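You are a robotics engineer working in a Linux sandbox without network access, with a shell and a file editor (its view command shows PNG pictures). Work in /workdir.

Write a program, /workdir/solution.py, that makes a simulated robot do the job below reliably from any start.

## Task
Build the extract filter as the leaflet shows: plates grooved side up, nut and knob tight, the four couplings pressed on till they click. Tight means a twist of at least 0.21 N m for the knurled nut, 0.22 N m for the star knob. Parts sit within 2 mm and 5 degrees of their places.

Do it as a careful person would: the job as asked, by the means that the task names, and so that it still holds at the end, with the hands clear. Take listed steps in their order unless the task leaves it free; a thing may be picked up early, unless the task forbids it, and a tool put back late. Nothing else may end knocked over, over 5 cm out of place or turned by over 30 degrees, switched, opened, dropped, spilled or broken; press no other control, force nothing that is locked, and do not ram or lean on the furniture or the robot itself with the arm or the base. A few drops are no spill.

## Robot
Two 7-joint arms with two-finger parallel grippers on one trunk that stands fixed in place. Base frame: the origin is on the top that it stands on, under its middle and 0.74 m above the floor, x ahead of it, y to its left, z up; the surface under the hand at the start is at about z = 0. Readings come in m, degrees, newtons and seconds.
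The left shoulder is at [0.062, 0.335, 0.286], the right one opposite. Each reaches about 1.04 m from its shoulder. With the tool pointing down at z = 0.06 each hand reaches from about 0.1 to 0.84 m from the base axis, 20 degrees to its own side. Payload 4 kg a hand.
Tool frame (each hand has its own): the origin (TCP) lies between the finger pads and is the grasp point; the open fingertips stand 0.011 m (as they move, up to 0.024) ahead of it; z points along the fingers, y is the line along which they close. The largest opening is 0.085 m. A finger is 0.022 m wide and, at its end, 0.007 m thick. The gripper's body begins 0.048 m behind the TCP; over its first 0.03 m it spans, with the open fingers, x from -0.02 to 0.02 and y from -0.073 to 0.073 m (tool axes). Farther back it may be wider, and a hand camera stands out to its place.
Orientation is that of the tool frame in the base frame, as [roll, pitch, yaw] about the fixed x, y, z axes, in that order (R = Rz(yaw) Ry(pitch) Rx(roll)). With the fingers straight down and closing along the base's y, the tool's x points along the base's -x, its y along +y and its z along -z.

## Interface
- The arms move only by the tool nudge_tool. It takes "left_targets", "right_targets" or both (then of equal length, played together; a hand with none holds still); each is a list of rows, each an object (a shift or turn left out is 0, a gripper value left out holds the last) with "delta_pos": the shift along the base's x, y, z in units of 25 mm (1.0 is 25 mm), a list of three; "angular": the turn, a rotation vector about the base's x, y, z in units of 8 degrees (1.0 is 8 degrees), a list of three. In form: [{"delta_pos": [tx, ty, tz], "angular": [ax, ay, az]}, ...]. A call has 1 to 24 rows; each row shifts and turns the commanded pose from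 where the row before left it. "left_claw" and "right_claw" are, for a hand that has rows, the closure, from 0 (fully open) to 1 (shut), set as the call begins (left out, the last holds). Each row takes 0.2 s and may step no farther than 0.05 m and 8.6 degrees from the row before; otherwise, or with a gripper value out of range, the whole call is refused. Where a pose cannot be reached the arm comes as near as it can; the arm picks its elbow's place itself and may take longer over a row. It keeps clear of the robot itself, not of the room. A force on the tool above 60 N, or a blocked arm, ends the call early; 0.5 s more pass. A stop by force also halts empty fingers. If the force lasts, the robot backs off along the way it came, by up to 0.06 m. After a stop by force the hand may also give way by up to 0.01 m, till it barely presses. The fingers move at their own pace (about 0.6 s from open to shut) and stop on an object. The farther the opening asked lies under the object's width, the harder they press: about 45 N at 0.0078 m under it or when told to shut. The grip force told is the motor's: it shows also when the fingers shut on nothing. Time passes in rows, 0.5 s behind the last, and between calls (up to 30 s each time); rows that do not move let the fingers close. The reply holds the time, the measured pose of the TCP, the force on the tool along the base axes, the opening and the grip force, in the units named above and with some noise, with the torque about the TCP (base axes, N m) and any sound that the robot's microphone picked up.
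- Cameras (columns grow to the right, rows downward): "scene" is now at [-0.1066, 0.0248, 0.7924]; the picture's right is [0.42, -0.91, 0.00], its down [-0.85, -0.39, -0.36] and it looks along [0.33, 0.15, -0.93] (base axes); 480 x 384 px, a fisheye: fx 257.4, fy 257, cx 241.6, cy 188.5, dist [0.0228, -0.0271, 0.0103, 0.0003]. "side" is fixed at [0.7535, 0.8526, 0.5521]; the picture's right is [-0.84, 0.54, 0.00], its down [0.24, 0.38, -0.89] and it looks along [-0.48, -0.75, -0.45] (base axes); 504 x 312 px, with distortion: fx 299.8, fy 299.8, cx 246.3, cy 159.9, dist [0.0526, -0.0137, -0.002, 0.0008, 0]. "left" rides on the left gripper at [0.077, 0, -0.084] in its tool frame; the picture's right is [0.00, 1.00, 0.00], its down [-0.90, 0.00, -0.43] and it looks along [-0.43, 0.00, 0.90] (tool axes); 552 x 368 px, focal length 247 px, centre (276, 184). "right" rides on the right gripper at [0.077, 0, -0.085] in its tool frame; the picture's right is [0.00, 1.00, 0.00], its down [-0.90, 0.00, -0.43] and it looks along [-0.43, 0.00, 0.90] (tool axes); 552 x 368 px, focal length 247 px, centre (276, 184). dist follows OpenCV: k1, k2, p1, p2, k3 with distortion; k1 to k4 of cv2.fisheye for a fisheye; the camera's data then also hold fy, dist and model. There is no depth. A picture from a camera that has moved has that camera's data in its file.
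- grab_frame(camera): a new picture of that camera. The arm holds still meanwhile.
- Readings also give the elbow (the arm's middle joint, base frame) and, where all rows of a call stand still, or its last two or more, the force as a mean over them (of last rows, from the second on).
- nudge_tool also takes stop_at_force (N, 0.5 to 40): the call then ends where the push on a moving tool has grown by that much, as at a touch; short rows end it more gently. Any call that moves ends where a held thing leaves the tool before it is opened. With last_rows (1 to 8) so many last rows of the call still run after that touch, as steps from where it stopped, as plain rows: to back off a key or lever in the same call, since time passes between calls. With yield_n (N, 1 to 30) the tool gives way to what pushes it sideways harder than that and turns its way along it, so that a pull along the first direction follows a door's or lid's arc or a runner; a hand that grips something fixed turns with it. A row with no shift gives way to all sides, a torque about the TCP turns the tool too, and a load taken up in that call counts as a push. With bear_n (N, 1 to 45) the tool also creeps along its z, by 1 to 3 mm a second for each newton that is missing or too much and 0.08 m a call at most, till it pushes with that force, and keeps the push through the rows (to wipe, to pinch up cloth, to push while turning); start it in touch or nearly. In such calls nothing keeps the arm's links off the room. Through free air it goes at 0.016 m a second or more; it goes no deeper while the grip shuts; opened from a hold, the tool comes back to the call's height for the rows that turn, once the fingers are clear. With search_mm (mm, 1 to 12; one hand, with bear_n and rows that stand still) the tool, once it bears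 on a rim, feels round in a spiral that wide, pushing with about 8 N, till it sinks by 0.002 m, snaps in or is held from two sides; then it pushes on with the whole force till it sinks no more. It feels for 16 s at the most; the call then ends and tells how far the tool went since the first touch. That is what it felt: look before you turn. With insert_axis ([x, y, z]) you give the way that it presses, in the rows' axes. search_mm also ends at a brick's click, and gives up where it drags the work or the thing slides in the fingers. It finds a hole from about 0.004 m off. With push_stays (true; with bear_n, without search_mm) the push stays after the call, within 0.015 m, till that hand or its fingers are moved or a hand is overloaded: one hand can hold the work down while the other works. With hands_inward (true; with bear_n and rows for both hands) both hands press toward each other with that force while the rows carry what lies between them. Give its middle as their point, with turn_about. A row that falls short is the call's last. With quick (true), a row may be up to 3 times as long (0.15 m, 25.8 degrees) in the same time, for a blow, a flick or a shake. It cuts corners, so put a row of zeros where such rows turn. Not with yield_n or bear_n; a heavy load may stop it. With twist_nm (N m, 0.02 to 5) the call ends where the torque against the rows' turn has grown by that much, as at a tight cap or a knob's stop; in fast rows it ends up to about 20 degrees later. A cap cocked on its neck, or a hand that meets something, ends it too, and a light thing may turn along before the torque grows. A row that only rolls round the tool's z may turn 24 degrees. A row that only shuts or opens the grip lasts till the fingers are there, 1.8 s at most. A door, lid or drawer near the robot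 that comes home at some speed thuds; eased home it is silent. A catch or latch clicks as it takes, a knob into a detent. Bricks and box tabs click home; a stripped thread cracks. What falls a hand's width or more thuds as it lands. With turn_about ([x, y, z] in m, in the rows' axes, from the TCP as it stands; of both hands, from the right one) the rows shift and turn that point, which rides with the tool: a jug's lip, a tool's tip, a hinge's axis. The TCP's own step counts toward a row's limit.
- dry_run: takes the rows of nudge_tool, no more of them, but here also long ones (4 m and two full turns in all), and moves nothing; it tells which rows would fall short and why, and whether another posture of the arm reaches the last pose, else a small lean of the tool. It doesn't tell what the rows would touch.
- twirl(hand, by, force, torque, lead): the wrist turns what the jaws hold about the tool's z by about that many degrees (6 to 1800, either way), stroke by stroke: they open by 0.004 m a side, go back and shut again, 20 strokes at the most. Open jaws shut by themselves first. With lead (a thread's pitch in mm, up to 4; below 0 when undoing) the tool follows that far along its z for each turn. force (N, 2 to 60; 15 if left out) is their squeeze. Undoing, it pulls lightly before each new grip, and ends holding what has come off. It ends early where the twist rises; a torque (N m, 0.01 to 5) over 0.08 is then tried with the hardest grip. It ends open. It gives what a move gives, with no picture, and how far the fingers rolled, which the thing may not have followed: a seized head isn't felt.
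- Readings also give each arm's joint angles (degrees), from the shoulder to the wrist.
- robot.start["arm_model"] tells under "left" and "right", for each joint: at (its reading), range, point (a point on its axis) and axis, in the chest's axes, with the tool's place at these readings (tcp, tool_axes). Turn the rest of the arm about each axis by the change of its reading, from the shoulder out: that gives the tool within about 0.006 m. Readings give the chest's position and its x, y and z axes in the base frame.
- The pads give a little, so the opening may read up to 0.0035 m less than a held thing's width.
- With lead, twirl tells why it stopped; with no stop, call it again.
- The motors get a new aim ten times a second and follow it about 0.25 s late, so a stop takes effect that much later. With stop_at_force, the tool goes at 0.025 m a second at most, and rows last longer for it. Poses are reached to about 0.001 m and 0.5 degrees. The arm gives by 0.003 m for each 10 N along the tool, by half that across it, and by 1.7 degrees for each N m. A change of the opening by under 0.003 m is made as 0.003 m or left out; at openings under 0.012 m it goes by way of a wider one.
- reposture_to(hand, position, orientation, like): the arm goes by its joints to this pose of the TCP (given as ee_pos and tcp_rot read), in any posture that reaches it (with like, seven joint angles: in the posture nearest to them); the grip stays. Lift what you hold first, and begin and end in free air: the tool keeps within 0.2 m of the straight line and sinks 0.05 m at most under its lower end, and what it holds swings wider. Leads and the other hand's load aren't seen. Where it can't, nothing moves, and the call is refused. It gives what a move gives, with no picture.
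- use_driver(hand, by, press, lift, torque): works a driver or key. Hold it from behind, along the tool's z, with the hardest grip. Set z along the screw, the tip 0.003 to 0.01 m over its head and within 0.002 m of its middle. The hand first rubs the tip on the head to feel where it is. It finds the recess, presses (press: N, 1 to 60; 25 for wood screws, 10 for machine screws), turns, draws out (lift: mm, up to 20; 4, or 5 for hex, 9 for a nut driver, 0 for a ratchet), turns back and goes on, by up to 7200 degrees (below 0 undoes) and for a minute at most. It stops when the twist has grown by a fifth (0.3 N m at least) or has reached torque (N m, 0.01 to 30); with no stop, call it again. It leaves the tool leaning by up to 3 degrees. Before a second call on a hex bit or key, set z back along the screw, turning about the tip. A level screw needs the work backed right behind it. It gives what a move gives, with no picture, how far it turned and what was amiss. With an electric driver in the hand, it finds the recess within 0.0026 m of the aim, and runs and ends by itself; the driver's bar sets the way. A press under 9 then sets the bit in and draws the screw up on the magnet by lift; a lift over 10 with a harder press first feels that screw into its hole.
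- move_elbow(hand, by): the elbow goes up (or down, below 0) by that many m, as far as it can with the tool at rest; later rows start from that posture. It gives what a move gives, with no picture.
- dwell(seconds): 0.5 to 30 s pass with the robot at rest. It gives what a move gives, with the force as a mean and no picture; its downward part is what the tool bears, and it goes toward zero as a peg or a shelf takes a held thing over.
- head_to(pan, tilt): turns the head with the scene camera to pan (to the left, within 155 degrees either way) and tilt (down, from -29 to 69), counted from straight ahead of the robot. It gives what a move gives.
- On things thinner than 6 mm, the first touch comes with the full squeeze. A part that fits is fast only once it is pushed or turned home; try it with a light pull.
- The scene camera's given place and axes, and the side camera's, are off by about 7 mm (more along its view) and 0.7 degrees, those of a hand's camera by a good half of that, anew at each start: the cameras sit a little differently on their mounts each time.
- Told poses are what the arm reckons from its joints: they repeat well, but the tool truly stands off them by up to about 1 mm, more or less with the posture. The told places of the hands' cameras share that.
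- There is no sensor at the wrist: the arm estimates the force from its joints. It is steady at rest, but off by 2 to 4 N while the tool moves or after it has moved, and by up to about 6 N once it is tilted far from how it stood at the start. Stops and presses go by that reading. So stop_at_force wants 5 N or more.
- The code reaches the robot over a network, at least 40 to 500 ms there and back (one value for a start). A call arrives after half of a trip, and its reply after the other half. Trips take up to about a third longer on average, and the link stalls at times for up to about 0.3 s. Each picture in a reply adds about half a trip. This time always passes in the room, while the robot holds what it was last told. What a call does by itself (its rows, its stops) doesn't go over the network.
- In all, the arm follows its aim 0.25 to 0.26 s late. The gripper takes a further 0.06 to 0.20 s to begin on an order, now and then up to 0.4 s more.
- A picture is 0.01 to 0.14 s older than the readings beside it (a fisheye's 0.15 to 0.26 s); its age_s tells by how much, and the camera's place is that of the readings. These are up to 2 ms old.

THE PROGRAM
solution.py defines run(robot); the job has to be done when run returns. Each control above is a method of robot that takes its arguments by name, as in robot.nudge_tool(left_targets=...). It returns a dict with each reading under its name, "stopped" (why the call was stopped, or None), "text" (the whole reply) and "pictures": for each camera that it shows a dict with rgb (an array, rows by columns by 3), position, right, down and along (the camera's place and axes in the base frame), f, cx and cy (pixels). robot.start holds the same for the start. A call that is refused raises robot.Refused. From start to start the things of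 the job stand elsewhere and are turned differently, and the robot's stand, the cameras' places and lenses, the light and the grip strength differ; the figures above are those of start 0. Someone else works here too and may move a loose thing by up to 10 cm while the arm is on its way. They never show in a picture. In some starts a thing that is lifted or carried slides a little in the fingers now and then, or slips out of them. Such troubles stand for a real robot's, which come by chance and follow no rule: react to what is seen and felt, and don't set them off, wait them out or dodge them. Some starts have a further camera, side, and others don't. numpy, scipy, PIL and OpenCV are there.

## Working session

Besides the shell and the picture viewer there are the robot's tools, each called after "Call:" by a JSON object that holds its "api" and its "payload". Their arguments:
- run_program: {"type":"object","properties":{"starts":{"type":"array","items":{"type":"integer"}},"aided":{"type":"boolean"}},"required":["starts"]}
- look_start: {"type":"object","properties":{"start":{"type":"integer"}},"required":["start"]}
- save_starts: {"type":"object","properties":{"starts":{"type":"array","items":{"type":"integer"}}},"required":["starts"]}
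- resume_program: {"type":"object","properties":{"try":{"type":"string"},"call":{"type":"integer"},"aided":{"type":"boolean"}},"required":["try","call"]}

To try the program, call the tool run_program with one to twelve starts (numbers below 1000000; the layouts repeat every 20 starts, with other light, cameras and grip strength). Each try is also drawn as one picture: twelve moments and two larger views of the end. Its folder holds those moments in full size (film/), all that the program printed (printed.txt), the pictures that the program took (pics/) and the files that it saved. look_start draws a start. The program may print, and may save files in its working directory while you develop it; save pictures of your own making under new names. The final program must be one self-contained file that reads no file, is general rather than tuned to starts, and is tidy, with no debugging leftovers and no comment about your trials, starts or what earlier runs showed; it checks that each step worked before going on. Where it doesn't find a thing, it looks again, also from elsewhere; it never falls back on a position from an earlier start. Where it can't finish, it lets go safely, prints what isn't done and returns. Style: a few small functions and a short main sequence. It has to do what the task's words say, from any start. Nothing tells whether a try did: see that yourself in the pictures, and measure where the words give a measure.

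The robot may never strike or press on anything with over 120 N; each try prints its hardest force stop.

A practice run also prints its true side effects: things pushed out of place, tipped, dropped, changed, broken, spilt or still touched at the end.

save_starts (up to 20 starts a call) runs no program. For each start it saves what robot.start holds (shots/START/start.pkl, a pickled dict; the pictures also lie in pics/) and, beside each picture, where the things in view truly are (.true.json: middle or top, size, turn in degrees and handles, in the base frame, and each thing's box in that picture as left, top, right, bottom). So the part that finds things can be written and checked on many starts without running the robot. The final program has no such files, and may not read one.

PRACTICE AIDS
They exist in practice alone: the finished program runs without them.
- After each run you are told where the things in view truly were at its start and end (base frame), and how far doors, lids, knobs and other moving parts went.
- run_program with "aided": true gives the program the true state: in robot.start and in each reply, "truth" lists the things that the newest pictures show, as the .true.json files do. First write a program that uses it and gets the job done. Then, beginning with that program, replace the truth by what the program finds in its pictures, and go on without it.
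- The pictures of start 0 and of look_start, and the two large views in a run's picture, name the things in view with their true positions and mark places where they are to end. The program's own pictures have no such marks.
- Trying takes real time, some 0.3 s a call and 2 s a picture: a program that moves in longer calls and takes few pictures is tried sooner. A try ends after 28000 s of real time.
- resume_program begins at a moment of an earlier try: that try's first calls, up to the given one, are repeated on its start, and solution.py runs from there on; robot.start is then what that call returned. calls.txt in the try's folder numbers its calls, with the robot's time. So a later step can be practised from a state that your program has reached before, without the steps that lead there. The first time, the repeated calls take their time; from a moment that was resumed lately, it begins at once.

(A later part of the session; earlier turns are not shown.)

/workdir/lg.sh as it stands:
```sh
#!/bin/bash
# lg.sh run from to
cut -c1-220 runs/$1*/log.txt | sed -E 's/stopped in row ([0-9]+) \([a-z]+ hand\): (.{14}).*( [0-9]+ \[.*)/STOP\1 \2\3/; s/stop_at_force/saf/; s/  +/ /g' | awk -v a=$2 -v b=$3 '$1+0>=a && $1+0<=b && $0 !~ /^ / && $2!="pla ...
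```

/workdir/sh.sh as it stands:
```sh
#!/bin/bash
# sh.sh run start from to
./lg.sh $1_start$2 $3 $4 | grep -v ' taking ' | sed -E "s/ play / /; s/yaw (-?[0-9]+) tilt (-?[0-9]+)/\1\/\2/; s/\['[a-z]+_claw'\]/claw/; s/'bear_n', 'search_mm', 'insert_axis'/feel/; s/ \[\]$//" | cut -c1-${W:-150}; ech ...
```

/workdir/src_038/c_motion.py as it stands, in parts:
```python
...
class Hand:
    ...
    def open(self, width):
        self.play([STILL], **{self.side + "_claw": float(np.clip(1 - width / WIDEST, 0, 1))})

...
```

Call:
{"api": "run_program", "payload": {"starts": [124,125,126,127,128,129,130,131,132,133,134,135]}}

```text
start 124: the program ran to its end; ended at 1931 s after 712 calls; force stops 0; side effects: none; picture: runs/038_start124/film.png
truly, at the start (base frame, m): outlet plate middle [0.201, 0.095, 0.005], turned -82.0 degrees; filter pad middle [0.309, 0.559, 0.019], turned -97.0 degrees; inlet plate middle [0.39, 0.065, 0.005], turned -127.0 degrees; filter pad middle [0.299, 0.471, 0.019], turned -97.0 degrees; outlet plate middle [0.117, 0.039, 0.005], turned 75.0 degrees; filter pad middle [0.289, 0.384, 0.019], turned -97.0 degrees; inlet plate middle [0.294, -0.085, 0.005], turned -85.0 degrees; filter pad middle [0.383, 0.506, 0.019], turned -97.0 degrees; outlet plate middle [0.391, -0.073, 0.005], turned -8.0 degrees; filter pad middle [0.373, 0.419, 0.019], turned -97.0 degrees; pressure disc middle [0.078, -0.164, 0.005], turned -136.0 degrees; filter bell middle [0.574, -0.292, 0.068], turned 62.0 degrees; sealing washer middle [0.365, -0.424, 0.004], turned 130.0 degrees; knurled nut middle [0.39, -0.182, 0.007], turned 117.0 degrees; star knob middle [0.461, -0.219, 0.013], turned 92.0 degrees; inlet tail middle [0.12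, 0.245, 0.011], turned 177.0 degrees
truly, at the end (base frame, m): outlet plate middle [0.29, 0.111, 0.097], turned 90.0 degrees; filter pad middle [0.29, 0.11, 0.062], turned 44.0 degrees; inlet plate middle [0.289, 0.11, 0.055], turned 62.0 degrees; filter pad middle [0.29, 0.11, 0.104], turned -46.0 degrees; outlet plate middle [0.29, 0.11, 0.069], turned 55.0 degrees; filter pad middle [0.291, 0.11, 0.076], turned -59.0 degrees; inlet plate middle [0.29, 0.11, 0.083], turned -85.0 degrees; filter pad middle [0.29, 0.11, 0.048], turned 55.0 degrees; outlet plate middle [0.29, 0.11, 0.041], turned 12.0 degrees; filter pad middle [0.289, 0.11, 0.09], turned -148.0 degrees; pressure disc middle [0.29, 0.111, 0.111], turned 114.0 degrees; filter bell middle [0.29, 0.111, 0.096], turned -97.0 degrees; knurled nut middle [0.29, 0.11, 0.123], turned -106.0 degrees; star knob middle [0.29, 0.11, 0.184], turned -26.0 degrees; inlet tail middle [0.29, 0.235, 0.056], turned 54.0 degrees; pressure gauge middle [0.29, 0.185, 0.053], turned 33.0 degrees
274 Setback: the green plate is not in the fingers

start 125: the program ran to its end; ended at 1466 s after 579 calls; force stops 0; side effects: none; picture: runs/038_start125/film.png
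truly, at the start (base frame, m): outlet plate middle [0.186, 0.008, 0.005], turned -174.0 degrees; filter pad middle [0.246, 0.395, 0.019], turned -91.0 degrees; inlet plate middle [0.538, -0.261, 0.005], turned 78.0 degrees; filter pad middle [0.244, 0.307, 0.019], turned -91.0 degrees; outlet plate middle [0.596, -0.394, 0.005], turned 21.0 degrees; filter pad middle [0.243, 0.219, 0.019], turned -91.0 degrees; inlet plate middle [0.196, -0.342, 0.005], turned 136.0 degrees; filter pad middle [0.325, 0.349, 0.019], turned -91.0 degrees; outlet plate middle [0.397, -0.316, 0.005], turned 171.0 degrees; filter pad middle [0.323, 0.261, 0.019], turned -91.0 degrees; pressure disc middle [0.185, -0.488, 0.005], turned 161.0 degrees; filter bell middle [0.416, -0.132, 0.068], turned -113.0 degrees; sealing washer middle [0.284, -0.167, 0.004], turned -89.0 degrees; knurled nut middle [0.428, -0.024, 0.007], turned 142.0 degrees; star knob middle [0.22, -0.164, 0.013], turned -13.0 degrees; inlet tail middle [0.552, 0.279, 0.011], turned 106.0 degrees
truly, at the end (base frame, m): outlet plate middle [0.29, 0.011, 0.097], turned -55.0 degrees; filter pad middle [0.29, 0.01, 0.104], turned -61.0 degrees; inlet plate middle [0.291, 0.01, 0.055], turned 118.0 degrees; filter pad middle [0.29, 0.01, 0.076], turned -80.0 degrees; outlet plate middle [0.291, 0.01, 0.041], turned -121.0 degrees; filter pad middle [0.291, 0.01, 0.048], turned -93.0 degrees; inlet plate middle [0.291, 0.01, 0.083], turned 124.0 degrees; filter pad middle [0.291, 0.01, 0.09], turned -63.0 degrees; outlet plate middle [0.29, 0.01, 0.069], turned 41.0 degrees; filter pad middle [0.29, 0.01, 0.062], turned -68.0 degrees; pressure disc middle [0.29, 0.01, 0.111], turned 121.0 degrees; filter bell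 middle [0.29, 0.01, 0.096], turned 64.0 degrees; knurled nut middle [0.29, 0.01, 0.123], turned -51.0 degrees; star knob middle [0.29, 0.01, 0.184], turned -64.0 degrees; inlet tail middle [0.29, 0.135, 0.056], turned 66.0 degrees; pressure gauge middle [0.29, 0.085, 0.053], turned 87.0 degrees

start 126: the program ran to its end; ended at 1784 s after 749 calls; force stops 0; side effects: none; picture: runs/038_start126/film.png
truly, at the start (base frame, m): outlet plate middle [0.197, -0.211, 0.005], turned 132.0 degrees; filter pad middle [0.186, 0.404, 0.019], turned -96.0 degrees; inlet plate middle [0.152, -0.451, 0.005], turned -3.0 degrees; filter pad middle [0.177, 0.317, 0.019], turned -96.0 degrees; outlet plate middle [0.578, -0.38, 0.005], turned -60.0 degrees; filter pad middle [0.168, 0.229, 0.019], turned -96.0 degrees; inlet plate middle [0.423, 0.009, 0.005], turned -36.0 degrees; filter pad middle [0.261, 0.352, 0.019], turned -96.0 degrees; outlet plate middle [0.059, -0.214, 0.005], turned -65.0 degrees; filter pad middle [0.252, 0.265, 0.019], turned -96.0 degrees; pressure disc middle [0.362, -0.493, 0.005], turned 123.0 degrees; filter bell middle [0.316, -0.205, 0.068], turned 19.0 degrees; sealing washer middle [0.414, -0.273, 0.004], turned -139.0 degrees; knurled nut middle [0.442, -0.075, 0.007], turned 18.0 degrees; star knob middle [0.333, -0.381, 0.013], turned 154.0 degrees; inlet tail middle [0.413, 0.147, 0.011], turned 97.0 degrees
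truly, at the end (base frame, m): outlet plate middle [0.29, 0.01, 0.097], turned 103.0 degrees; filter pad middle [0.29, 0.01, 0.104], turned -73.0 degrees; inlet plate middle [0.291, 0.01, 0.083], turned -31.0 degrees; filter pad middle [0.291, 0.01, 0.076], turned -95.0 degrees; filter pad middle [0.29, 0.01, 0.048], turned -104.0 degrees; inlet plate middle [0.29, 0.01, 0.055], turned 178.0 degrees; filter pad middle [0.29, 0.01, 0.09], turned -74.0 degrees; outlet plate middle [0.29, 0.01, 0.069], turned -85.0 degrees; filter pad middle [0.291, 0.01, 0.062], turned -96.0 degrees; pressure disc middle [0.289, 0.01, 0.111], turned 56.0 degrees; filter bell middle [0.29, 0.011, 0.096], turned -12.0 degrees; knurled nut middle [0.29, 0.01, 0.123], turned 159.0 degrees; star knob middle [0.29, 0.01, 0.184], turned 19.0 degrees; inlet tail middle [0.29, 0.135, 0.056], turned 39.0 degrees; pressure gauge middle [0.29, 0.085, 0.053], turned -96.0 degrees; drain cap middle [0.29, -0.065, 0.044], turned -59.0 degrees
259 Setback: the green plate has moved
628 Setback: the blue tail is not in the fingers
666 Setback: the blue tail is not in the fingers

start 127: the program ran to its end; ended at 1502 s after 592 calls; force stops 0; side effects: none; picture: runs/038_start127/film.png
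truly, at the start (base frame, m): outlet plate middle [0.166, -0.026, 0.005], turned 137.0 degrees; filter pad middle [0.227, 0.376, 0.019], turned -64.0 degrees; inlet plate middle [0.131, -0.152, 0.005], turned -103.0 degrees; filter pad middle [0.265, 0.297, 0.019], turned -64.0 degrees; outlet plate middle [0.215, -0.348, 0.005], turned 32.0 degrees; filter pad middle [0.303, 0.218, 0.019], turned -64.0 degrees; inlet plate middle [0.476, -0.363, 0.005], turned -104.0 degrees; filter pad middle [0.318, 0.371, 0.019], turned -64.0 degrees; outlet plate middle [0.184, -0.502, 0.005], turned 9.0 degrees; filter pad middle [0.356, 0.292, 0.019], turned -64.0 degrees; pressure disc middle [0.313, -0.215, 0.005], turned 156.0 degrees; filter bell middle [0.35, -0.338, 0.068], turned -96.0 degrees; sealing washer middle [0.362, 0.003, 0.004], turned 128.0 degrees; knurled nut middle [0.45, -0.074, 0.007], turned 86.0 degrees; star knob middle [0.016, -0.104, 0.013], turned 39.0 degrees; inlet tail middle [0.433, 0.009, 0.011], turned 69.0 degrees
truly, at the end (base frame, m): outlet plate middle [0.291, 0.01, 0.097], turned -163.0 degrees; filter pad middle [0.29, 0.01, 0.104], turned -43.0 degrees; inlet plate middle [0.291, 0.01, 0.055], turned -74.0 degrees; filter pad middle [0.29, 0.01, 0.076], turned -54.0 degrees; outlet plate middle [0.291, 0.01, 0.041], turned -19.0 degrees; filter pad middle [0.29, 0.01, 0.048], turned -55.0 degrees; inlet plate middle [0.291, 0.01, 0.083], turned 147.0 degrees; filter pad middle [0.29, 0.01, 0.09], turned -25.0 degrees; outlet plate middle [0.29, 0.01, 0.069], turned -40.0 degrees; filter pad middle [0.29, 0.01, 0.062], turned -34.0 degrees; pressure disc middle [0.291, 0.01, 0.111], turned 135.0 degrees; filter bell middle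 [0.29, 0.011, 0.096], turned 164.0 degrees; sealing washer middle [0.29, 0.011, 0.167], turned 169.0 degrees; knurled nut middle [0.29, 0.01, 0.123], turned -119.0 degrees; star knob middle [0.29, 0.01, 0.184], turned -164.0 degrees; inlet tail middle [0.29, 0.135, 0.056], turned 41.0 degrees

start 128: the program ran to its end; ended at 1756 s after 690 calls; force stops 0; side effects: none; picture: runs/038_start128/film.png
truly, at the start (base frame, m): outlet plate middle [0.454, -0.5, 0.005], turned -71.0 degrees; filter pad middle [0.221, 0.439, 0.019], turned -88.0 degrees; inlet plate middle [0.163, -0.265, 0.005], turned -151.0 degrees; filter pad middle [0.224, 0.351, 0.019], turned -88.0 degrees; outlet plate middle [0.2, -0.007, 0.005], turned 89.0 degrees; filter pad middle [0.227, 0.263, 0.019], turned -88.0 degrees; inlet plate middle [0.346, -0.482, 0.005], turned -59.0 degrees; filter pad middle [0.302, 0.398, 0.019], turned -88.0 degrees; outlet plate middle [0.357, -0.281, 0.005], turned -46.0 degrees; filter pad middle [0.306, 0.31, 0.019], turned -88.0 degrees; pressure disc middle [0.5, -0.372, 0.005], turned 119.0 degrees; filter bell middle [0.406, 0.015, 0.068], turned -179.0 degrees; sealing washer middle [0.318, -0.369, 0.004], turned 175.0 degrees; knurled nut middle [0.242, -0.306, 0.007], turned -173.0 degrees; star knob middle [0.234, -0.409, 0.013], turned 136.0 degrees; inlet tail middle [0.158, 0.07, 0.011], turned -152.0 degrees
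truly, at the end (base frame, m): outlet plate middle [0.289, 0.01, 0.041], turned -21.0 degrees; filter pad middle [0.29, 0.011, 0.104], turned 83.0 degrees; inlet plate middle [0.29, 0.01, 0.055], turned 88.0 degrees; filter pad middle [0.29, 0.01, 0.076], turned 63.0 degrees; outlet plate middle [0.29, 0.009, 0.097], turned 59.0 degrees; filter pad middle [0.29, 0.01, 0.048], turned 40.0 degrees; inlet plate middle [0.289, 0.01, 0.083], turned 10.0 degrees; filter pad middle [0.29, 0.011, 0.09], turned 83.0 degrees; outlet plate middle [0.29, 0.01, 0.069], turned 154.0 degrees; filter pad middle [0.29, 0.01, 0.062], turned 70.0 degrees; pressure disc middle [0.29, 0.01, 0.111], turned 140.0 degrees; filter bell middle [0.29, 0.011, 0.096], turned -58.0 degrees; knurled nut middle [0.29, 0.01, 0.123], turned 164.0 degrees; star knob middle [0.29, 0.01, 0.184], turned 7.0 degrees; inlet tail middle [0.29, 0.136, 0.057], turned 106.0 degrees; pressure gauge middle [0.29, 0.085, 0.053], turned 150.0 degrees

start 129: the program ran to its end; ended at 1463 s after 597 calls; force stops 0; side effects: none; picture: runs/038_start129/film.png
truly, at the start (base frame, m): outlet plate middle [0.415, 0.016, 0.005], turned -155.0 degrees; filter pad middle [0.224, 0.495, 0.019], turned -94.0 degrees; inlet plate middle [0.275, -0.086, 0.005], turned -139.0 degrees; filter pad middle [0.218, 0.407, 0.019], turned -94.0 degrees; outlet plate middle [0.582, -0.145, 0.005], turned 38.0 degrees; filter pad middle [0.211, 0.319, 0.019], turned -94.0 degrees; inlet plate middle [0.134, 0.117, 0.005], turned 165.0 degrees; filter pad middle [0.301, 0.445, 0.019], turned -94.0 degrees; outlet plate middle [0.471, -0.198, 0.005], turned -92.0 degrees; filter pad middle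 [0.294, 0.357, 0.019], turned -94.0 degrees; pressure disc middle [0.469, -0.405, 0.005], turned -40.0 degrees; filter bell middle [0.355, -0.239, 0.068], turned 6.0 degrees; knurled nut middle [0.416, -0.102, 0.007], turned 101.0 degrees; star knob middle [0.09, -0.224, 0.013], turned -167.0 degrees; inlet tail middle [0.222, 0.592, 0.011], turned 87.0 degrees; pressure gauge middle [0.406, 0.347, 0.021], turned 106.0 degrees
truly, at the end (base frame, m): outlet plate middle [0.291, 0.11, 0.069], turned 64.0 degrees; filter pad middle [0.291, 0.11, 0.104], turned -55.0 degrees; inlet plate middle [0.29, 0.11, 0.083], turned -139.0 degrees; filter pad middle [0.29, 0.11, 0.076], turned -56.0 degrees; outlet plate middle [0.29, 0.11, 0.041], turned 86.0 degrees; filter pad middle [0.29, 0.11, 0.048], turned -87.0 degrees; inlet plate middle [0.29, 0.109, 0.055], turned 123.0 degrees; filter pad middle [0.29, 0.11, 0.09], turned -43.0 degrees; outlet plate middle [0.29, 0.11, 0.097], turned -63.0 degrees; filter pad middle [0.29, 0.109, 0.062], turned -64.0 degrees; pressure disc middle [0.29, 0.111, 0.111], turned -130.0 degrees; filter bell middle [0.29, 0.11, 0.096], turned 37.0 degrees; knurled nut middle [0.29, 0.11, 0.123], turned -116.0 degrees; star knob middle [0.29, 0.11, 0.184], turned -57.0 degrees; inlet tail middle [0.29, 0.235, 0.056], turned 49.0 degrees; pressure gauge middle [0.29, 0.185, 0.053], turned -124.0 degrees

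start 130: the program ran to its end; ended at 1785 s after 679 calls; force stops 0; side effects: none; picture: runs/038_start130/film.png
truly, at the start (base frame, m): outlet plate middle [0.147, 0.141, 0.005], turned -35.0 degrees; filter pad middle [0.235, 0.513, 0.019], turned -90.0 degrees; inlet plate middle [0.096, -0.094, 0.005], turned -170.0 degrees; filter pad middle [0.235, 0.425, 0.019], turned -90.0 degrees; outlet plate middle [0.411, -0.106, 0.005], turned 95.0 degrees; filter pad middle [0.235, 0.337, 0.019], turned -90.0 degrees; inlet plate middle [0.383, -0.013, 0.005], turned -71.0 degrees; filter pad middle [0.315, 0.469, 0.019], turned -90.0 degrees; outlet plate middle [0.161, -0.233, 0.005], turned 9.0 degrees; filter pad middle [0.315, 0.381, 0.019], turned -90.0 degrees; pressure disc middle [0.42, -0.269, 0.005], turned 54.0 degrees; filter bell middle [0.182, 0.036, 0.068], turned 112.0 degrees; sealing washer middle [0.287, -0.124, 0.004], turned -98.0 degrees; knurled nut middle [0.387, 0.079, 0.007], turned -20.0 degrees; star knob middle [0.231, -0.094, 0.013], turned -5.0 degrees; inlet tail middle [0.456, 0.574, 0.011], turned -127.0 degrees
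truly, at the end (base frame, m): outlet plate middle [0.29, 0.109, 0.069], turned -75.0 degrees; filter pad middle [0.29, 0.11, 0.104], turned -48.0 degrees; inlet plate middle [0.291, 0.11, 0.055], turned -110.0 degrees; filter pad middle [0.291, 0.11, 0.076], turned -61.0 degrees; outlet plate middle [0.291, 0.11, 0.041], turned 114.0 degrees; filter pad middle [0.29, 0.11, 0.048], turned -79.0 degrees; inlet plate middle [0.291, 0.11, 0.083], turned -31.0 degrees; filter pad middle [0.29, 0.11, 0.09], turned -48.0 degrees; outlet plate middle [0.291, 0.11, 0.097], turned 30.0 degrees; filter pad middle [0.291, 0.11, 0.062], turned -59.0 degrees; pressure disc middle [0.291, 0.11, 0.111], turned -67.0 degrees; filter bell middle [0.29, 0.11, 0.096], turned 93.0 degrees; sealing washer middle [0.29, 0.11, 0.167], turned -65.0 degrees; knurled nut middle [0.29, 0.11, 0.123], turned 58.0 degrees; star knob middle [0.29, 0.11, 0.184], turned -10.0 degrees; inlet tail middle [0.29, 0.235, 0.056], turned 34.0 degrees
368 Setback: the star knob is not where it was
545 Setback: the red tail is not in the fingers

start 131: the program ran to its end; ended at 1638 s after 641 calls; force stops 0; side effects: none; picture: runs/038_start131/film.png
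truly, at the start (base frame, m): outlet plate middle [0.2, -0.473, 0.005], turned 57.0 degrees; filter pad middle [0.288, 0.411, 0.019], turned -102.0 degrees; inlet plate middle [0.374, -0.006, 0.005], turned -100.0 degrees; filter pad middle [0.269, 0.325, 0.019], turned -102.0 degrees; outlet plate middle [0.515, -0.263, 0.005], turned 56.0 degrees; filter pad middle [0.25, 0.239, 0.019], turned -102.0 degrees; inlet plate middle [0.386, -0.41, 0.005], turned 170.0 degrees; filter pad middle [0.356, 0.352, 0.019], turned -102.0 degrees; outlet plate middle [0.158, -0.341, 0.005], turned 64.0 degrees; filter pad middle [0.338, 0.266, 0.019], turned -102.0 degrees; pressure disc middle [0.298, -0.203, 0.005], turned 143.0 degrees; filter bell middle [0.159, -0.015, 0.068], turned -66.0 degrees; sealing washer middle [0.323, -0.306, 0.004], turned 119.0 degrees; knurled nut middle [0.397, -0.234, 0.007], turned 98.0 degrees; star knob middle [0.111, -0.239, 0.013], turned 43.0 degrees; inlet tail middle [0.56, 0.427, 0.011], turned -12.0 degrees
truly, at the end (base frame, m): outlet plate middle [0.29, 0.01, 0.097], turned 17.0 degrees; filter pad middle [0.29, 0.01, 0.104], turned -63.0 degrees; inlet plate middle [0.29, 0.009, 0.083], turned -130.0 degrees; filter pad middle [0.291, 0.01, 0.076], turned -89.0 degrees; outlet plate middle [0.29, 0.011, 0.041], turned 106.0 degrees; filter pad middle [0.29, 0.01, 0.048], turned -101.0 degrees; inlet plate middle [0.29, 0.01, 0.055], turned 120.0 degrees; filter pad middle [0.29, 0.01, 0.09], turned -63.0 degrees; outlet plate middle [0.291, 0.01, 0.069], turned 64.0 degrees; filter pad middle [0.29, 0.01, 0.062], turned -95.0 degrees; pressure disc middle [0.29, 0.01, 0.111], turned 98.0 degrees; filter bell middle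 [0.29, 0.01, 0.096], turned -46.0 degrees; knurled nut middle [0.29, 0.01, 0.123], turned 170.0 degrees; star knob middle [0.29, 0.01, 0.184], turned 38.0 degrees; inlet tail middle [0.29, 0.135, 0.056], turned 30.0 degrees; pressure gauge middle [0.29, 0.085, 0.053], turned -51.0 degrees
545 Setback: the blue tail has moved

start 132: the program ran to its end; ended at 1689 s after 662 calls; force stops 0; side effects: none; picture: runs/038_start132/film.png
truly, at the start (base frame, m): outlet plate middle [0.438, -0.584, 0.005], turned -130.0 degrees; filter pad middle [0.197, 0.312, 0.019], turned -94.0 degrees; inlet plate middle [0.176, -0.375, 0.005], turned -89.0 degrees; filter pad middle [0.191, 0.224, 0.019], turned -94.0 degrees; outlet plate middle [0.023, -0.195, 0.005], turned -52.0 degrees; filter pad middle [0.186, 0.136, 0.019], turned -94.0 degrees; inlet plate middle [0.403, -0.136, 0.005], turned 154.0 degrees; filter pad middle [0.274, 0.263, 0.019], turned -94.0 degrees; outlet plate middle [0.328, -0.497, 0.005], turned -96.0 degrees; filter pad middle [0.268, 0.175, 0.019], turned -94.0 degrees; pressure disc middle [0.326, -0.274, 0.005], turned 12.0 degrees; filter bell middle [0.411, -0.4, 0.068], turned -15.0 degrees; sealing washer middle [0.507, -0.347, 0.004], turned 15.0 degrees; knurled nut middle [0.133, -0.492, 0.007], turned -162.0 degrees; star knob middle [0.538, -0.541, 0.013], turned 38.0 degrees; inlet tail middle [0.412, -0.043, 0.011], turned -101.0 degrees
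truly, at the end (base frame, m): outlet plate middle [0.29, -0.09, 0.069], turned -71.0 degrees; filter pad middle [0.29, -0.09, 0.104], turned 36.0 degrees; inlet plate middle [0.29, -0.09, 0.083], turned -110.0 degrees; filter pad middle [0.29, -0.09, 0.076], turned 28.0 degrees; outlet plate middle [0.29, -0.09, 0.041], turned -41.0 degrees; filter pad middle [0.29, -0.09, 0.048], turned 28.0 degrees; inlet plate middle [0.291, -0.09, 0.055], turned 103.0 degrees; filter pad middle [0.29, -0.09, 0.09], turned 46.0 degrees; outlet plate middle [0.29, -0.09, 0.097], turned -145.0 degrees; filter pad middle [0.29, -0.09, 0.062], turned 36.0 degrees; pressure disc middle [0.29, -0.09, 0.111], turned -27.0 degrees; filter bell middle [0.29, -0.089, 0.096], turned -114.0 degrees; knurled nut middle [0.29, -0.09, 0.123], turned 98.0 degrees; star knob middle [0.29, -0.09, 0.184], turned 24.0 degrees; inlet tail middle [0.29, 0.035, 0.056], turned 110.0 degrees; pressure gauge middle [0.29, -0.015, 0.053], turned -118.0 degrees

start 133: the program ran to its end; ended at 1922 s after 736 calls; force stops 0; side effects: none; picture: runs/038_start133/film.png
truly, at the start (base frame, m): outlet plate middle [0.094, 0.076, 0.005], turned -36.0 degrees; filter pad middle [0.202, 0.604, 0.019], turned -88.0 degrees; inlet plate middle [0.263, -0.286, 0.005], turned 142.0 degrees; filter pad middle [0.205, 0.517, 0.019], turned -88.0 degrees; outlet plate middle [0.131, -0.051, 0.005], turned -27.0 degrees; filter pad middle [0.208, 0.429, 0.019], turned -88.0 degrees; inlet plate middle [0.232, -0.062, 0.005], turned 13.0 degrees; filter pad middle [0.284, 0.563, 0.019], turned -88.0 degrees; outlet plate middle [0.354, -0.161, 0.005], turned -47.0 degrees; filter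 pad middle [0.287, 0.475, 0.019], turned -88.0 degrees; pressure disc middle [0.183, -0.149, 0.005], turned 2.0 degrees; filter bell middle [0.351, -0.036, 0.068], turned -124.0 degrees; sealing washer middle [0.388, 0.057, 0.004], turned -65.0 degrees; knurled nut middle [0.54, -0.126, 0.007], turned 12.0 degrees; star knob middle [0.472, -0.231, 0.013], turned 81.0 degrees; inlet tail middle [0.272, 0.345, 0.011], turned -83.0 degrees
truly, at the end (base frame, m): outlet plate middle [0.241, 0.16, 0.041], turned -66.0 degrees; filter pad middle [0.24, 0.16, 0.076], turned 52.0 degrees; inlet plate middle [0.24, 0.16, 0.083], turned 11.0 degrees; filter pad middle [0.241, 0.16, 0.09], turned -36.0 degrees; outlet plate middle [0.239, 0.16, 0.097], turned -108.0 degrees; filter pad middle [0.24, 0.16, 0.048], turned -46.0 degrees; inlet plate middle [0.24, 0.161, 0.055], turned -121.0 degrees; filter pad middle [0.24, 0.16, 0.104], turned -149.0 degrees; outlet plate middle [0.241, 0.16, 0.069], turned -28.0 degrees; filter pad middle [0.241, 0.16, 0.062], turned -37.0 degrees; pressure disc middle [0.239, 0.16, 0.111], turned -97.0 degrees; filter bell middle [0.24, 0.16, 0.096], turned -126.0 degrees; sealing washer middle [0.24, 0.16, 0.167], turned 77.0 degrees; knurled nut middle [0.24, 0.16, 0.123], turned 113.0 degrees; star knob middle [0.24, 0.16, 0.184], turned 47.0 degrees; inlet tail middle [0.241, 0.285, 0.057], turned 82.0 degrees
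229 Setback: the filter pad is not in the fingers
550 Setback: the drain cap has moved

start 134: the program ran to its end; ended at 1599 s after 657 calls; force stops 0; side effects: none; picture: runs/038_start134/film.png
truly, at the start (base frame, m): outlet plate middle [0.331, -0.047, 0.005], turned 150.0 degrees; filter pad middle [0.167, 0.371, 0.019], turned -87.0 degrees; inlet plate middle [0.188, -0.468, 0.005], turned -152.0 degrees; filter pad middle [0.171, 0.283, 0.019], turned -87.0 degrees; outlet plate middle [0.066, -0.205, 0.005], turned 159.0 degrees; filter pad middle [0.176, 0.195, 0.019], turned -87.0 degrees; inlet plate middle [0.352, -0.324, 0.005], turned -19.0 degrees; filter pad middle [0.249, 0.331, 0.019], turned -87.0 degrees; outlet plate middle [0.26, -0.328, 0.005], turned -121.0 degrees; filter pad middle [0.254, 0.243, 0.019], turned -87.0 degrees; pressure disc middle [0.302, -0.432, 0.005], turned -97.0 degrees; filter bell middle [0.246, -0.227, 0.068], turned 79.0 degrees; sealing washer middle [0.172, -0.228, 0.004], turned 131.0 degrees; knurled nut middle [0.236, -0.564, 0.007], turned 0.0 degrees; star knob middle [0.351, -0.519, 0.013], turned -83.0 degrees; inlet tail middle [0.171, -0.093, 0.011], turned -132.0 degrees
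truly, at the end (base frame, m): outlet plate middle [0.24, -0.04, 0.041], turned 112.0 degrees; filter pad middle [0.24, -0.04, 0.104], turned -58.0 degrees; inlet plate middle [0.241, -0.04, 0.083], turned 158.0 degrees; filter pad middle [0.24, -0.04, 0.076], turned -78.0 degrees; outlet plate middle [0.24, -0.041, 0.097], turned 33.0 degrees; filter pad middle [0.24, -0.04, 0.048], turned -86.0 degrees; inlet plate middle [0.241, -0.04, 0.055], turned -89.0 degrees; filter pad middle [0.241, -0.04, 0.09], turned -56.0 degrees; outlet plate middle [0.24, -0.041, 0.069], turned -161.0 degrees; filter pad middle [0.24, -0.04, 0.062], turned -78.0 degrees; pressure disc middle [0.24, -0.041, 0.111], turned -148.0 degrees; filter bell middle [0.24, -0.041, 0.096], turned -71.0 degrees; knurled nut middle [0.24, -0.04, 0.123], turned 61.0 degrees; star knob middle [0.24, -0.04, 0.184], turned -130.0 degrees; inlet tail middle [0.24, 0.085, 0.056], turned 4.0 degrees; pressure gauge middle [0.24, 0.035, 0.053], turned 95.0 degrees

start 135: the program ran to its end; ended at 2084 s after 772 calls; force stops 0; side effects: none; picture: runs/038_start135/film.png
truly, at the start (base frame, m): outlet plate middle [0.222, -0.502, 0.005], turned -160.0 degrees; filter pad middle [0.33, 0.325, 0.019], turned -106.0 degrees; inlet plate middle [0.276, -0.322, 0.005], turned -170.0 degrees; filter pad middle [0.306, 0.24, 0.019], turned -106.0 degrees; outlet plate middle [0.57, -0.399, 0.005], turned 56.0 degrees; filter pad middle [0.281, 0.156, 0.019], turned -106.0 degrees; inlet plate middle [0.47, -0.531, 0.005], turned 76.0 degrees; filter pad middle [0.395, 0.26, 0.019], turned -106.0 degrees; outlet plate middle [0.131, -0.192, 0.005], turned 8.0 degrees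; filter pad middle [0.37, 0.176, 0.019], turned -106.0 degrees; pressure disc middle [0.41, -0.423, 0.005], turned -63.0 degrees; filter bell middle [0.39, -0.291, 0.068], turned -115.0 degrees; sealing washer middle [0.192, -0.299, 0.004], turned -41.0 degrees; knurled nut middle [0.274, -0.406, 0.007], turned 108.0 degrees; star knob middle [0.255, -0.591, 0.013], turned -172.0 degrees; inlet tail middle [0.356, -0.097, 0.011], turned -64.0 degrees
truly, at the end (base frame, m): outlet plate middle [0.29, -0.089, 0.097], turned 150.0 degrees; filter pad middle [0.29, -0.09, 0.104], turned 66.0 degrees; inlet plate middle [0.291, -0.09, 0.083], turned -41.0 degrees; filter pad middle [0.29, -0.09, 0.09], turned 43.0 degrees; outlet plate middle [0.29, -0.09, 0.069], turned -64.0 degrees; filter pad middle [0.29, -0.089, 0.062], turned 35.0 degrees; inlet plate middle [0.291, -0.09, 0.055], turned -3.0 degrees; filter pad middle [0.29, -0.09, 0.076], turned -6.0 degrees; outlet plate middle [0.29, -0.089, 0.041], turned 29.0 degrees; filter pad middle [0.29, -0.089, 0.048], turned -126.0 degrees; pressure disc middle [0.29, -0.09, 0.111], turned 106.0 degrees; filter bell middle [0.291, -0.09, 0.096], turned 124.0 degrees; sealing washer middle [0.29, -0.09, 0.167], turned -12.0 degrees; knurled nut middle [0.29, -0.09, 0.122], turned -89.0 degrees; star knob middle [0.29, -0.09, 0.184], turned -161.0 degrees; inlet tail middle [0.29, 0.036, 0.057], turned 139.0 degrees
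142 Setback: the right arm found no way to its place
160 Setback: the right arm found no way to its place
```

```bash
cd /workdir; for s in $(seq 124 135); do f=runs/038_start$s/log.txt; echo "$s snaps $(grep -c snap $f) tight $(grep -c 'twirl.*twist' $f) thuds $(grep -c thud $f) crack $(grep -c crack $f) skipped $(grep -c SKIPPED $f) maxF $(grep -oE 'F \[[^]]*\]' $f | tr -d 'F[],' | awk '{m=sqrt($1*$1+$2*$2+$3*$3); if(m>M)M=m} END{print M}')"; done; python3 - <<'E'
import cv2,glob,numpy as np
print(cv2.imread('runs/038_start124/film.png').shape, sorted(glob.glob('runs/038_start124/film/*'))[-3:])
E
```

```text
124 snaps 4 tight 2 thuds 0 crack 0 skipped 0 maxF 35.4865
125 snaps 4 tight 2 thuds 0 crack 0 skipped 0 maxF 35.5315
126 snaps 4 tight 2 thuds 0 crack 0 skipped 0 maxF 23.1208
127 snaps 4 tight 2 thuds 0 crack 0 skipped 0 maxF 30.4048
128 snaps 4 tight 2 thuds 0 crack 0 skipped 0 maxF 30.2002
129 snaps 4 tight 2 thuds 0 crack 0 skipped 0 maxF 34.0009
130 snaps 4 tight 2 thuds 0 crack 0 skipped 0 maxF 32.9717
131 snaps 4 tight 2 thuds 0 crack 0 skipped 0 maxF 29.2142
132 snaps 4 tight 2 thuds 0 crack 0 skipped 0 maxF 28.4076
133 snaps 4 tight 2 thuds 0 crack 0 skipped 0 maxF 27.4527
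134 snaps 4 tight 2 thuds 0 crack 0 skipped 0 maxF 27.0766
135 snaps 4 tight 2 thuds 0 crack 0 skipped 0 maxF 44.7744
(1000, 1280, 3) ['runs/038_start124/film/09_1251s.png', 'runs/038_start124/film/10_1586s.png', 'runs/038_start124/film/11_1931s.png']
```

View /workdir/runs/038_start126/film.png

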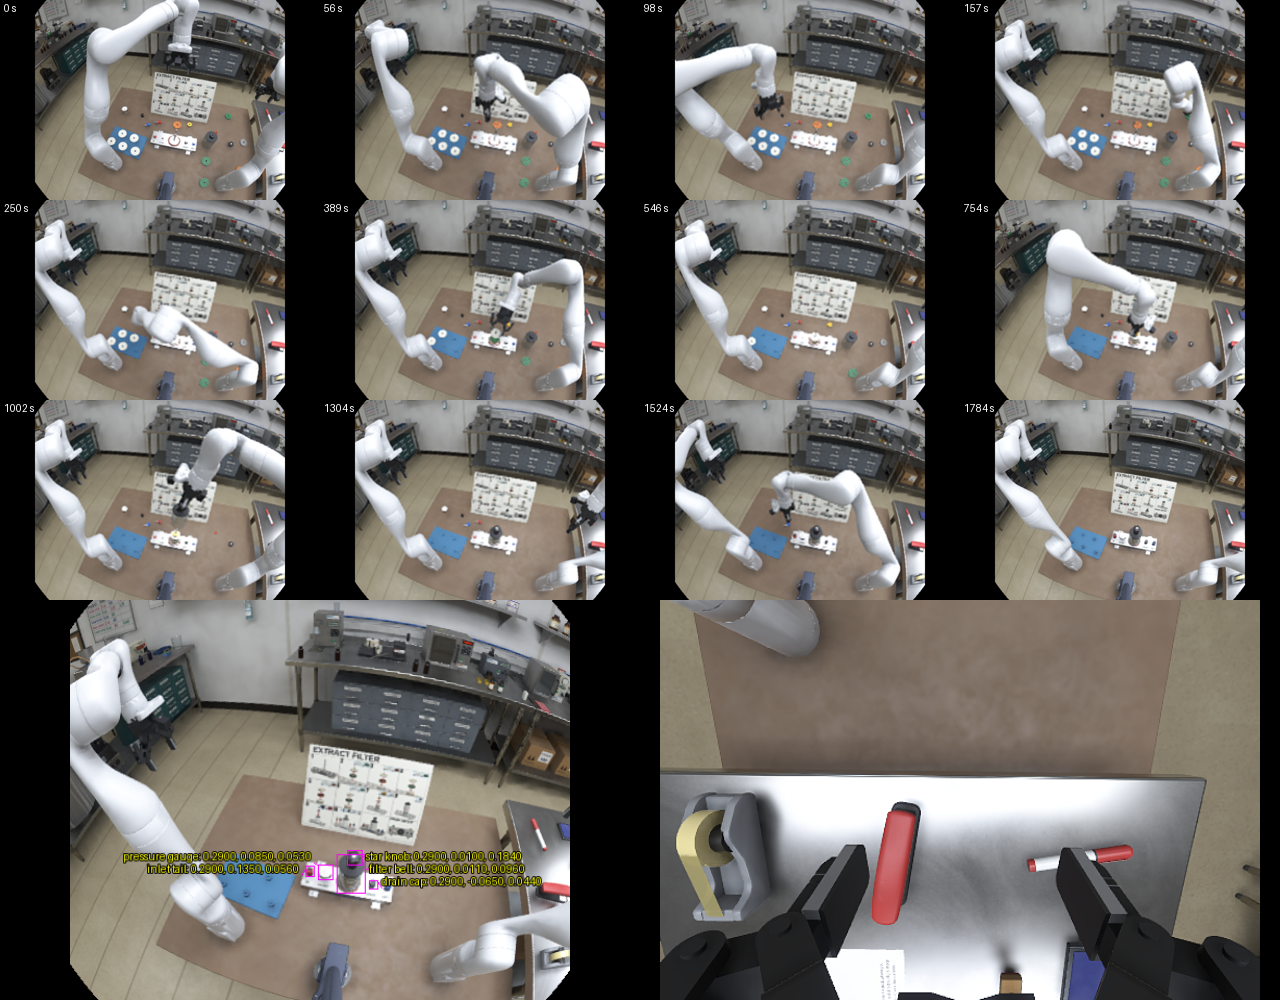

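```bash
cd /workdir; grep -E "look_closely|fit line_up green" runs/038_start124/log.txt | cut -c1-150; W=150 ./sh.sh 038 135 128 142 | grep -v placing;  W=150 ./sh.sh 038 135 143 175 | grep -v placing | grep -E "!!!|reposture|elbow|travel| r " | head -40
```

```text
79 fit line_up green plate [0.2896 0.11   0.1982] shift mm [-0.1  0.8  0.1] match 0.75
187 fit line_up green plate [0.2887 0.1101 0.1986] shift mm [-0.5  0.5  0.1] match 0.69
322 look_closely green plate [ 0.2844 -0.1169  0.005 ] => [ 0.2839 -0.118   0.0051] [ 0.0018 -0.0017  1.    ] 0.99
341 fit line_up green plate [0.2907 0.1115 0.1984] shift mm [0.8 0.6 0.1] match 0.81
128 fit sight orange plate [ 0.469 -0.5302 0. ] shift mm [ 0.5 -0.3 0. ] match 1.00
129 r 307.4 [ 0.4747 -0.5252 0.0528] 39/50 F [-1.9, 0.0, -0.4] op 0.07 0.0 1 ['saf']
130 r 309.4 [ 0.4749 -0.525 0.0226] 39/50 F [-2.1, 0.1, -0.2] op 0.07 0.1 1 ['saf']
131 fit is_there orange plate [ 0.4689 -0.5307 0.0001] shift mm [-0.1 -0.5 0.1] match 1.00
132 r 311.4 [ 0.475 -0.525 0.023] 39/50 F [-1.6, 0.5, 0.3] op 0.0576 39.3 1 claw
133 r 312.6 [ 0.4746 -0.5246 0.0626] 39/50 F [-0.1, -0.9, -1.6] op 0.0576 39.1 foot [ 0.4685 -0.5296 0.0396] 1
134 r 317.0 [ 0.6511 -0.424 0.2158] 50/7 F [-0.5, 0.0, -1.2] op 0.0576 38.7 foot [ 0.6607 -0.4193 0.1939] 17
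135 r 320.2 [ 0.5466 -0.16 0.3301] 81/17 F [-1.3, -1.0, -1.1] op 0.0576 38.9 foot [ 0.5601 -0.1561 0.3102] 21
136 elbow r [ 175. -34. 110. 90. 67. 90. -175.] [ 175. -34. 111. 90. 67. 90. -175.] [ 40. 21. -0. 88. 39. 68. -157.] 1.1s [ 0. -0. -0.] None
137 r 322.3 [ 0.5371 -0.158 0.3273] 83/18 F [-0.7, -0.6, -1.8] op 0.0576 38.8 foot [ 0.5502 -0.1543 0.3072] 11
138 elbow r [ 175. -35. 108. 91. 68. 93. -176.] [ 175. -35. 108. 91. 68. 93. -176.] [ 41. 20. -0. 89. 39. 68. -157.] 1.2s [0. 0. 0.] None
139 r 324.5 [ 0.5374 -0.158 0.3296] 83/18 F [-0.3, -1.0, -2.1] op 0.0576 39.1 foot [ 0.5506 -0.1543 0.3095] 1
140 reposture r 324.5 [ 0.5374 -0.158 0.3296] 83/18 F [-0.3, -1.0, -2.1] op 0.0576 39.1 foot [ 0.5506 -0.1543 0.3095] [ 175.4 -35.1 108. 90.7 68.1 92.
141 r 327.5 [ 0.5692 -0.1342 0.3286] 83/10 F [-0.2, -2.1, -0.7] op 0.0576 39.4 foot [ 0.584 -0.1274 0.3106] 14
142 r 328.5 [ 0.5669 -0.1322 0.3274] 84/11 F [-0.8, -1.8, -1.4] op 0.0576 39.2 foot [ 0.5815 -0.1254 0.3092] 15
142 !!! Setback: the right arm found no way to its place

145 r 336.3 [ 0.5035 -0.2486 0.3345] -261/21 F [-1.1, -0.4, 0.2] op 0.0576 39.2 foot [ 0.5142 -0.2428 0.3134] 14
146 r 339.9 [ 0.2767 -0.3834 0.3542] -222/28 F [-1.3, -2.0, -1.6] op 0.0576 38.7 foot [ 0.2749 -0.3836 0.33 ] 14
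147 elbow r [ 95. -36. 28. 123. 41. 103. -110.] [ 45. -27. 10. 123. 33. 81. -82.] [ 25. -26. -0. 123. 28. 76. -72.] 2.7s [ 0. -0. 0.] None
148 r 346.2 [ 0.2211 -0.4116 0.3782] -152/-5 F [-2.0, -0.1, -1.6] op 0.0576 39.0 foot [ 0.2105 -0.4226 0.3593] 14
149 r 349.9 [ 0.3179 -0.5193 0.3957] -101/4 F [-1.8, 1.7, -0.8] op 0.0576 38.6 foot [ 0.3142 -0.5295 0.3739] 14
150 elbow r [ 82. -40. 68. 87. 32. 108. 69.] [ 84. -7. 118. 87. 3. 95. 113.] [-39. 5. -0. 86. -3. 95. 117.] 3.0s [-1. 0. 1.] None
151 r 355.7 [ 0.3409 -0.5602 0.3995] -89/11 F [-2.9, -0.2, -0.8] op 0.0576 38.2 foot [ 0.3408 -0.5683 0.3766] 10
151 travel [ 88.2 -19.7 117. 77.6 7.5 99.3 120. ] [-46. 13. -0. 76. -8. 100. 136.]
152 r 359.5 [ 0.3031 -0.4852 0.3602] -113/-2 F [-1.0, -1.1, 0.5] op 0.0576 38.9 foot [ 0.2984 -0.4977 0.3399] 14
153 r 363.1 [ 0.2539 -0.3594 0.2486] -170/3 F [-2.3, -1.1, -1.7] op 0.0576 38.5 foot [ 0.2451 -0.3751 0.2323] 14
154 elbow r [ 87. 84. 149. 137. -32. 80. 80.] [101. 71. 136. 137. -25. 66. 59.] [ 49. -1. -0. 136. 34. 74. -56.] 2.0s [ 0. -0. 0.] None
155 r 368.8 [ 0.3867 -0.2478 0.21 ] -221/55 F [-2.8, -3.4, -0.9] op 0.0576 39.2 foot [ 0.3883 -0.2609 0.1896] 14
157 r 372.2 [ 0.4269 -0.1935 0.1661] -226/54 F [-2.3, -1.6, -1.5] op 0.0576 39.2 foot [ 0.431 -0.2028 0.144 ] STOP8 the arm was bl 14
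158 r 373.8 [ 0.4265 -0.1942 0.3302] -226/54 F [-1.5, -1.2, -2.3] op 0.0576 38.8 foot [ 0.4306 -0.2035 0.3081] 4
159 reposture r 373.8 [ 0.4265 -0.1942 0.3302] -226/54 F [-1.5, -1.2, -2.3] op 0.0576 38.8 foot [ 0.4306 -0.2035 0.3081] [ 86.2 93.6 146.3 105.9 -52.1
160 r 378.2 [ 0.4511 -0.1506 0.1456] -227/52 F [-1.9, -1.0, -1.3] op 0.0576 39.3 foot [ 0.4567 -0.1577 0.123 ] STOP10 the arm was bl 12
160 !!! Setback: the right arm found no way to its place
163 r 384.3 [ 0.4513 -0.1513 0.2255] -227/52 F [-2.1, -1.4, -1.5] op 0.0576 38.6 foot [ 0.4569 -0.1584 0.2029] 2 ['saf']
164 r 385.7 [ 0.451 -0.1504 0.3301] -228/52 F [-1.3, -1.8, -1.5] op 0.0576 38.5 foot [ 0.4565 -0.1575 0.3075] 3
165 reposture r 385.7 [ 0.451 -0.1504 0.3301] -228/52 F [-1.3, -1.8, -1.5] op 0.0576 38.5 foot [ 0.4565 -0.1575 0.3075] [ 87. 91.1 142.6 98.8 -54.4 93
166 r 389.8 [ 0.4085 -0.2484 0.3396] -221/40 F [-0.9, 0.2, -2.6] op 0.0576 39.2 foot [ 0.4047 -0.2586 0.3179] 14
167 elbow r [ 84. 81. 137. 102. -40. 92. 10.] [ 84. 18. 48. 102. 31. 80. -77.] [ 47. 15. -0. 101. 41. 89. -89.] 4.6s [ 0. -0. 0.] None
168 r 398.0 [ 0.2999 -0.38 0.3647] -162/-19 F [-0.7, -0.2, -0.8] op 0.0576 39.0 foot [ 0.2835 -0.3903 0.35 ] 14
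169 r 401.6 [ 0.3212 -0.4927 0.3907] -111/2 F [-1.9, 1.2, -1.3] op 0.0576 39.0 foot [ 0.3133 -0.5021 0.3697] 14
170 r 405.0 [ 0.3401 -0.5596 0.3998] -90/12 F [-1.0, 0.5, -1.4] op 0.0576 38.4 foot [ 0.3399 -0.5675 0.3768] 13
170 travel [ -4.2 17.7 60.6 77.5 -20.7 104.3 151.7] [-46. 13. -0. 76. -8. 100. 136.]
171 r 408.9 [ 0.3047 -0.5031 0.3683] -109/3 F [-0.7, -1.3, -0.6] op 0.0576 39.1 foot [ 0.2965 -0.5122 0.3473] 14
172 r 412.5 [ 0.2196 -0.4028 0.2752] -157/-32 F [-1.5, -1.2, -1.3] op 0.0576 38.9 foot [ 0.2 -0.4124 0.2645] 14
173 r 416.1 [ 0.2948 -0.3479 0.2102] -211/21 F [-1.4, -2.1, -0.8] op 0.0576 39.3 foot [ 0.2817 -0.361 0.1945] 14
174 elbow r [ 92. 51. 83. 125. -0. 60. -29.] [ 67. 27. 34. 125. 27. 69. -72.] [ 42. 25. -0. 124. 34. 77. -86.] 2.9s [ 0. -0. 1.] None
175 r 422.6 [ 0.4199 -0.2081 0.2005] -229/50 F [-2.5, -3.5, -2.0] op 0.0576 38.7 foot [ 0.4221 -0.2171 0.178 ] 14
```

```bash
cd /workdir; grep -c "arm was bl" runs/03[578]_start*/log.txt | grep -v ':0'; grep -E " (travel|elbow|reposture) " runs/038_start135/log.txt | awk '$1>84 && $1<137' | cut -c1-190; cat > tmp/st4.py <<'E'
import glob,re,sys,numpy as np
for f in sorted(glob.glob('runs/%s_start*/log.txt'%sys.argv[1])):
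    T=[];E=[]
    for l in open(f):
        m=re.match(r'(\d+) travel \[(.*?)\] \[(.*?)\]',l)
        if m: T.append((int(m[1]),np.array(m[2].split(),float),np.array(m[3].split(),float)))
        m=re.match(r'(\d+) elbow \w \[(.*?)\] \[(.*?)\] \[(.*?)\]',l)
        if m: E.append((int(m[1]),*[np.array(m[i].split(),float) for i in (2,3,4)]))
    print(f[5:17],'travels',len(T),'flipped',sum(abs(j[2])>90 for _,j,p in T),'max|dq1|',max(abs(j-p)[0] for _,j,p in T).round(),'elbows',len(E),'flips by elbow',[(n,int(a[1]),int(a[2]),int(b[1]),int(b[2])) for n,a,b,p in E if abs(b[2])>90 and abs(a[2])<=90][:4],'by rows',[n for n,a,b,p in E if abs(a[2])>90][:4])
E
python3 tmp/st4.py 038;  python3 tmp/st4.py 035 | cut -c1-70
```

```text
runs/035_start116/log.txt:2
runs/035_start119/log.txt:1
runs/037_start58/log.txt:2
runs/038_start135/log.txt:2
88 travel [ 35.5  45.6  -0.8  75.4 -39.1  92.  134.6] [ 36.  45.   0.  75. -39.  92. 135.]
99 travel [  5.4  49.2   9.4  96.3 -34.3  82.3 163.2] [ -0.  49.   0.  96. -30.  79. 158.]
107 travel [ 30.5  46.2 -10.4  75.6 -33.9  88.3 130.5] [ 36.  46.   0.  76. -40.  92. 135.]
120 travel [-30.1  12.7  22.2  77.  -12.5 100.5 140.7] [-46.  13.   0.  76.  -8. 100. 136.]
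123 elbow r [ 80.  66. 141. 132. -21.  76.  55.] [156.  12. 144. 132.  24.  71. -36.] [ 26.  -8.  -0. 131.  26.  78. -52.] 4.7s [-0. -0.  1.] None
127 travel [ 161.2  -62.4  154.3   72.5   50.    98.  -158.9] [  -4.   59.   -0.   72.   32.   89. -149.]
136 elbow r [ 175.  -34.  110.   90.   67.   90. -175.] [ 175.  -34.  111.   90.   67.   90. -175.] [  40.   21.   -0.   88.   39.   68. -157.] 1.1s [ 0. -0. -0.] None
038_start124 travels 96 flipped 5 max|dq1| 153.0 elbows 15 flips by elbow [(649, -35, 72, -6, 104)] by rows [4, 46]
038_start125 travels 70 flipped 0 max|dq1| 53.0 elbows 8 flips by elbow [] by rows [53]
038_start126 travels 113 flipped 9 max|dq1| 162.0 elbows 17 flips by elbow [(604, -32, 80, -9, 124)] by rows [646, 690]
038_start127 travels 74 flipped 2 max|dq1| 130.0 elbows 6 flips by elbow [] by rows []
038_start128 travels 78 flipped 0 max|dq1| 43.0 elbows 18 flips by elbow [] by rows []
038_start129 travels 71 flipped 1 max|dq1| 129.0 elbows 9 flips by elbow [(595, -47, 60, -4, 103)] by rows []
038_start130 travels 101 flipped 5 max|dq1| 159.0 elbows 16 flips by elbow [(374, -33, 80, -8, 140), (397, -36, 86, -13, 156), (572, -42, 77, -14, 143), (677, -47, 62, -6, 113)] by rows [433, 435, 437]
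038_start131 travels 94 flipped 2 max|dq1| 152.0 elbows 5 flips by elbow [(497, -44, 73, -13, 151)] by rows []
038_start132 travels 80 flipped 1 max|dq1| 155.0 elbows 16 flips by elbow [(16, -33, 90, -13, 151)] by rows [45, 47]
038_start133 travels 105 flipped 4 max|dq1| 152.0 elbows 17 flips by elbow [(385, -28, 77, -8, 93)] by rows [387, 516, 640]
038_start134 travels 83 flipped 6 max|dq1| 152.0 elbows 15 flips by elbow [(3, -31, 80, -9, 126), (606, -27, 82, -8, 111)] by rows [26, 31, 434, 655]
038_start135 travels 96 flipped 3 max|dq1| 165.0 elbows 19 flips by elbow [(42, -42, 77, -13, 152), (150, -40, 68, -7, 118)] by rows [123, 136, 138, 154]
035_start112 travels 80 flipped 1 max|dq1| 132.0 elbows 0 flips by elb
035_start113 travels 108 flipped 4 max|dq1| 131.0 elbows 0 flips by el
035_start114 travels 212 flipped 45 max|dq1| 168.0 elbows 0 flips by e
035_start115 travels 78 flipped 6 max|dq1| 134.0 elbows 0 flips by elb
035_start116 travels 151 flipped 8 max|dq1| 149.0 elbows 0 flips by el
035_start117 travels 124 flipped 6 max|dq1| 128.0 elbows 0 flips by el
035_start118 travels 146 flipped 6 max|dq1| 132.0 elbows 0 flips by el
035_start119 travels 98 flipped 16 max|dq1| 174.0 elbows 0 flips by el
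035_start120 travels 77 flipped 4 max|dq1| 149.0 elbows 0 flips by elb
035_start121 travels 106 flipped 9 max|dq1| 140.0 elbows 0 flips by el
035_start122 travels 77 flipped 2 max|dq1| 128.0 elbows 0 flips by elb
035_start123 travels 66 flipped 0 max|dq1| 131.0 elbows 0 flips by elb
```

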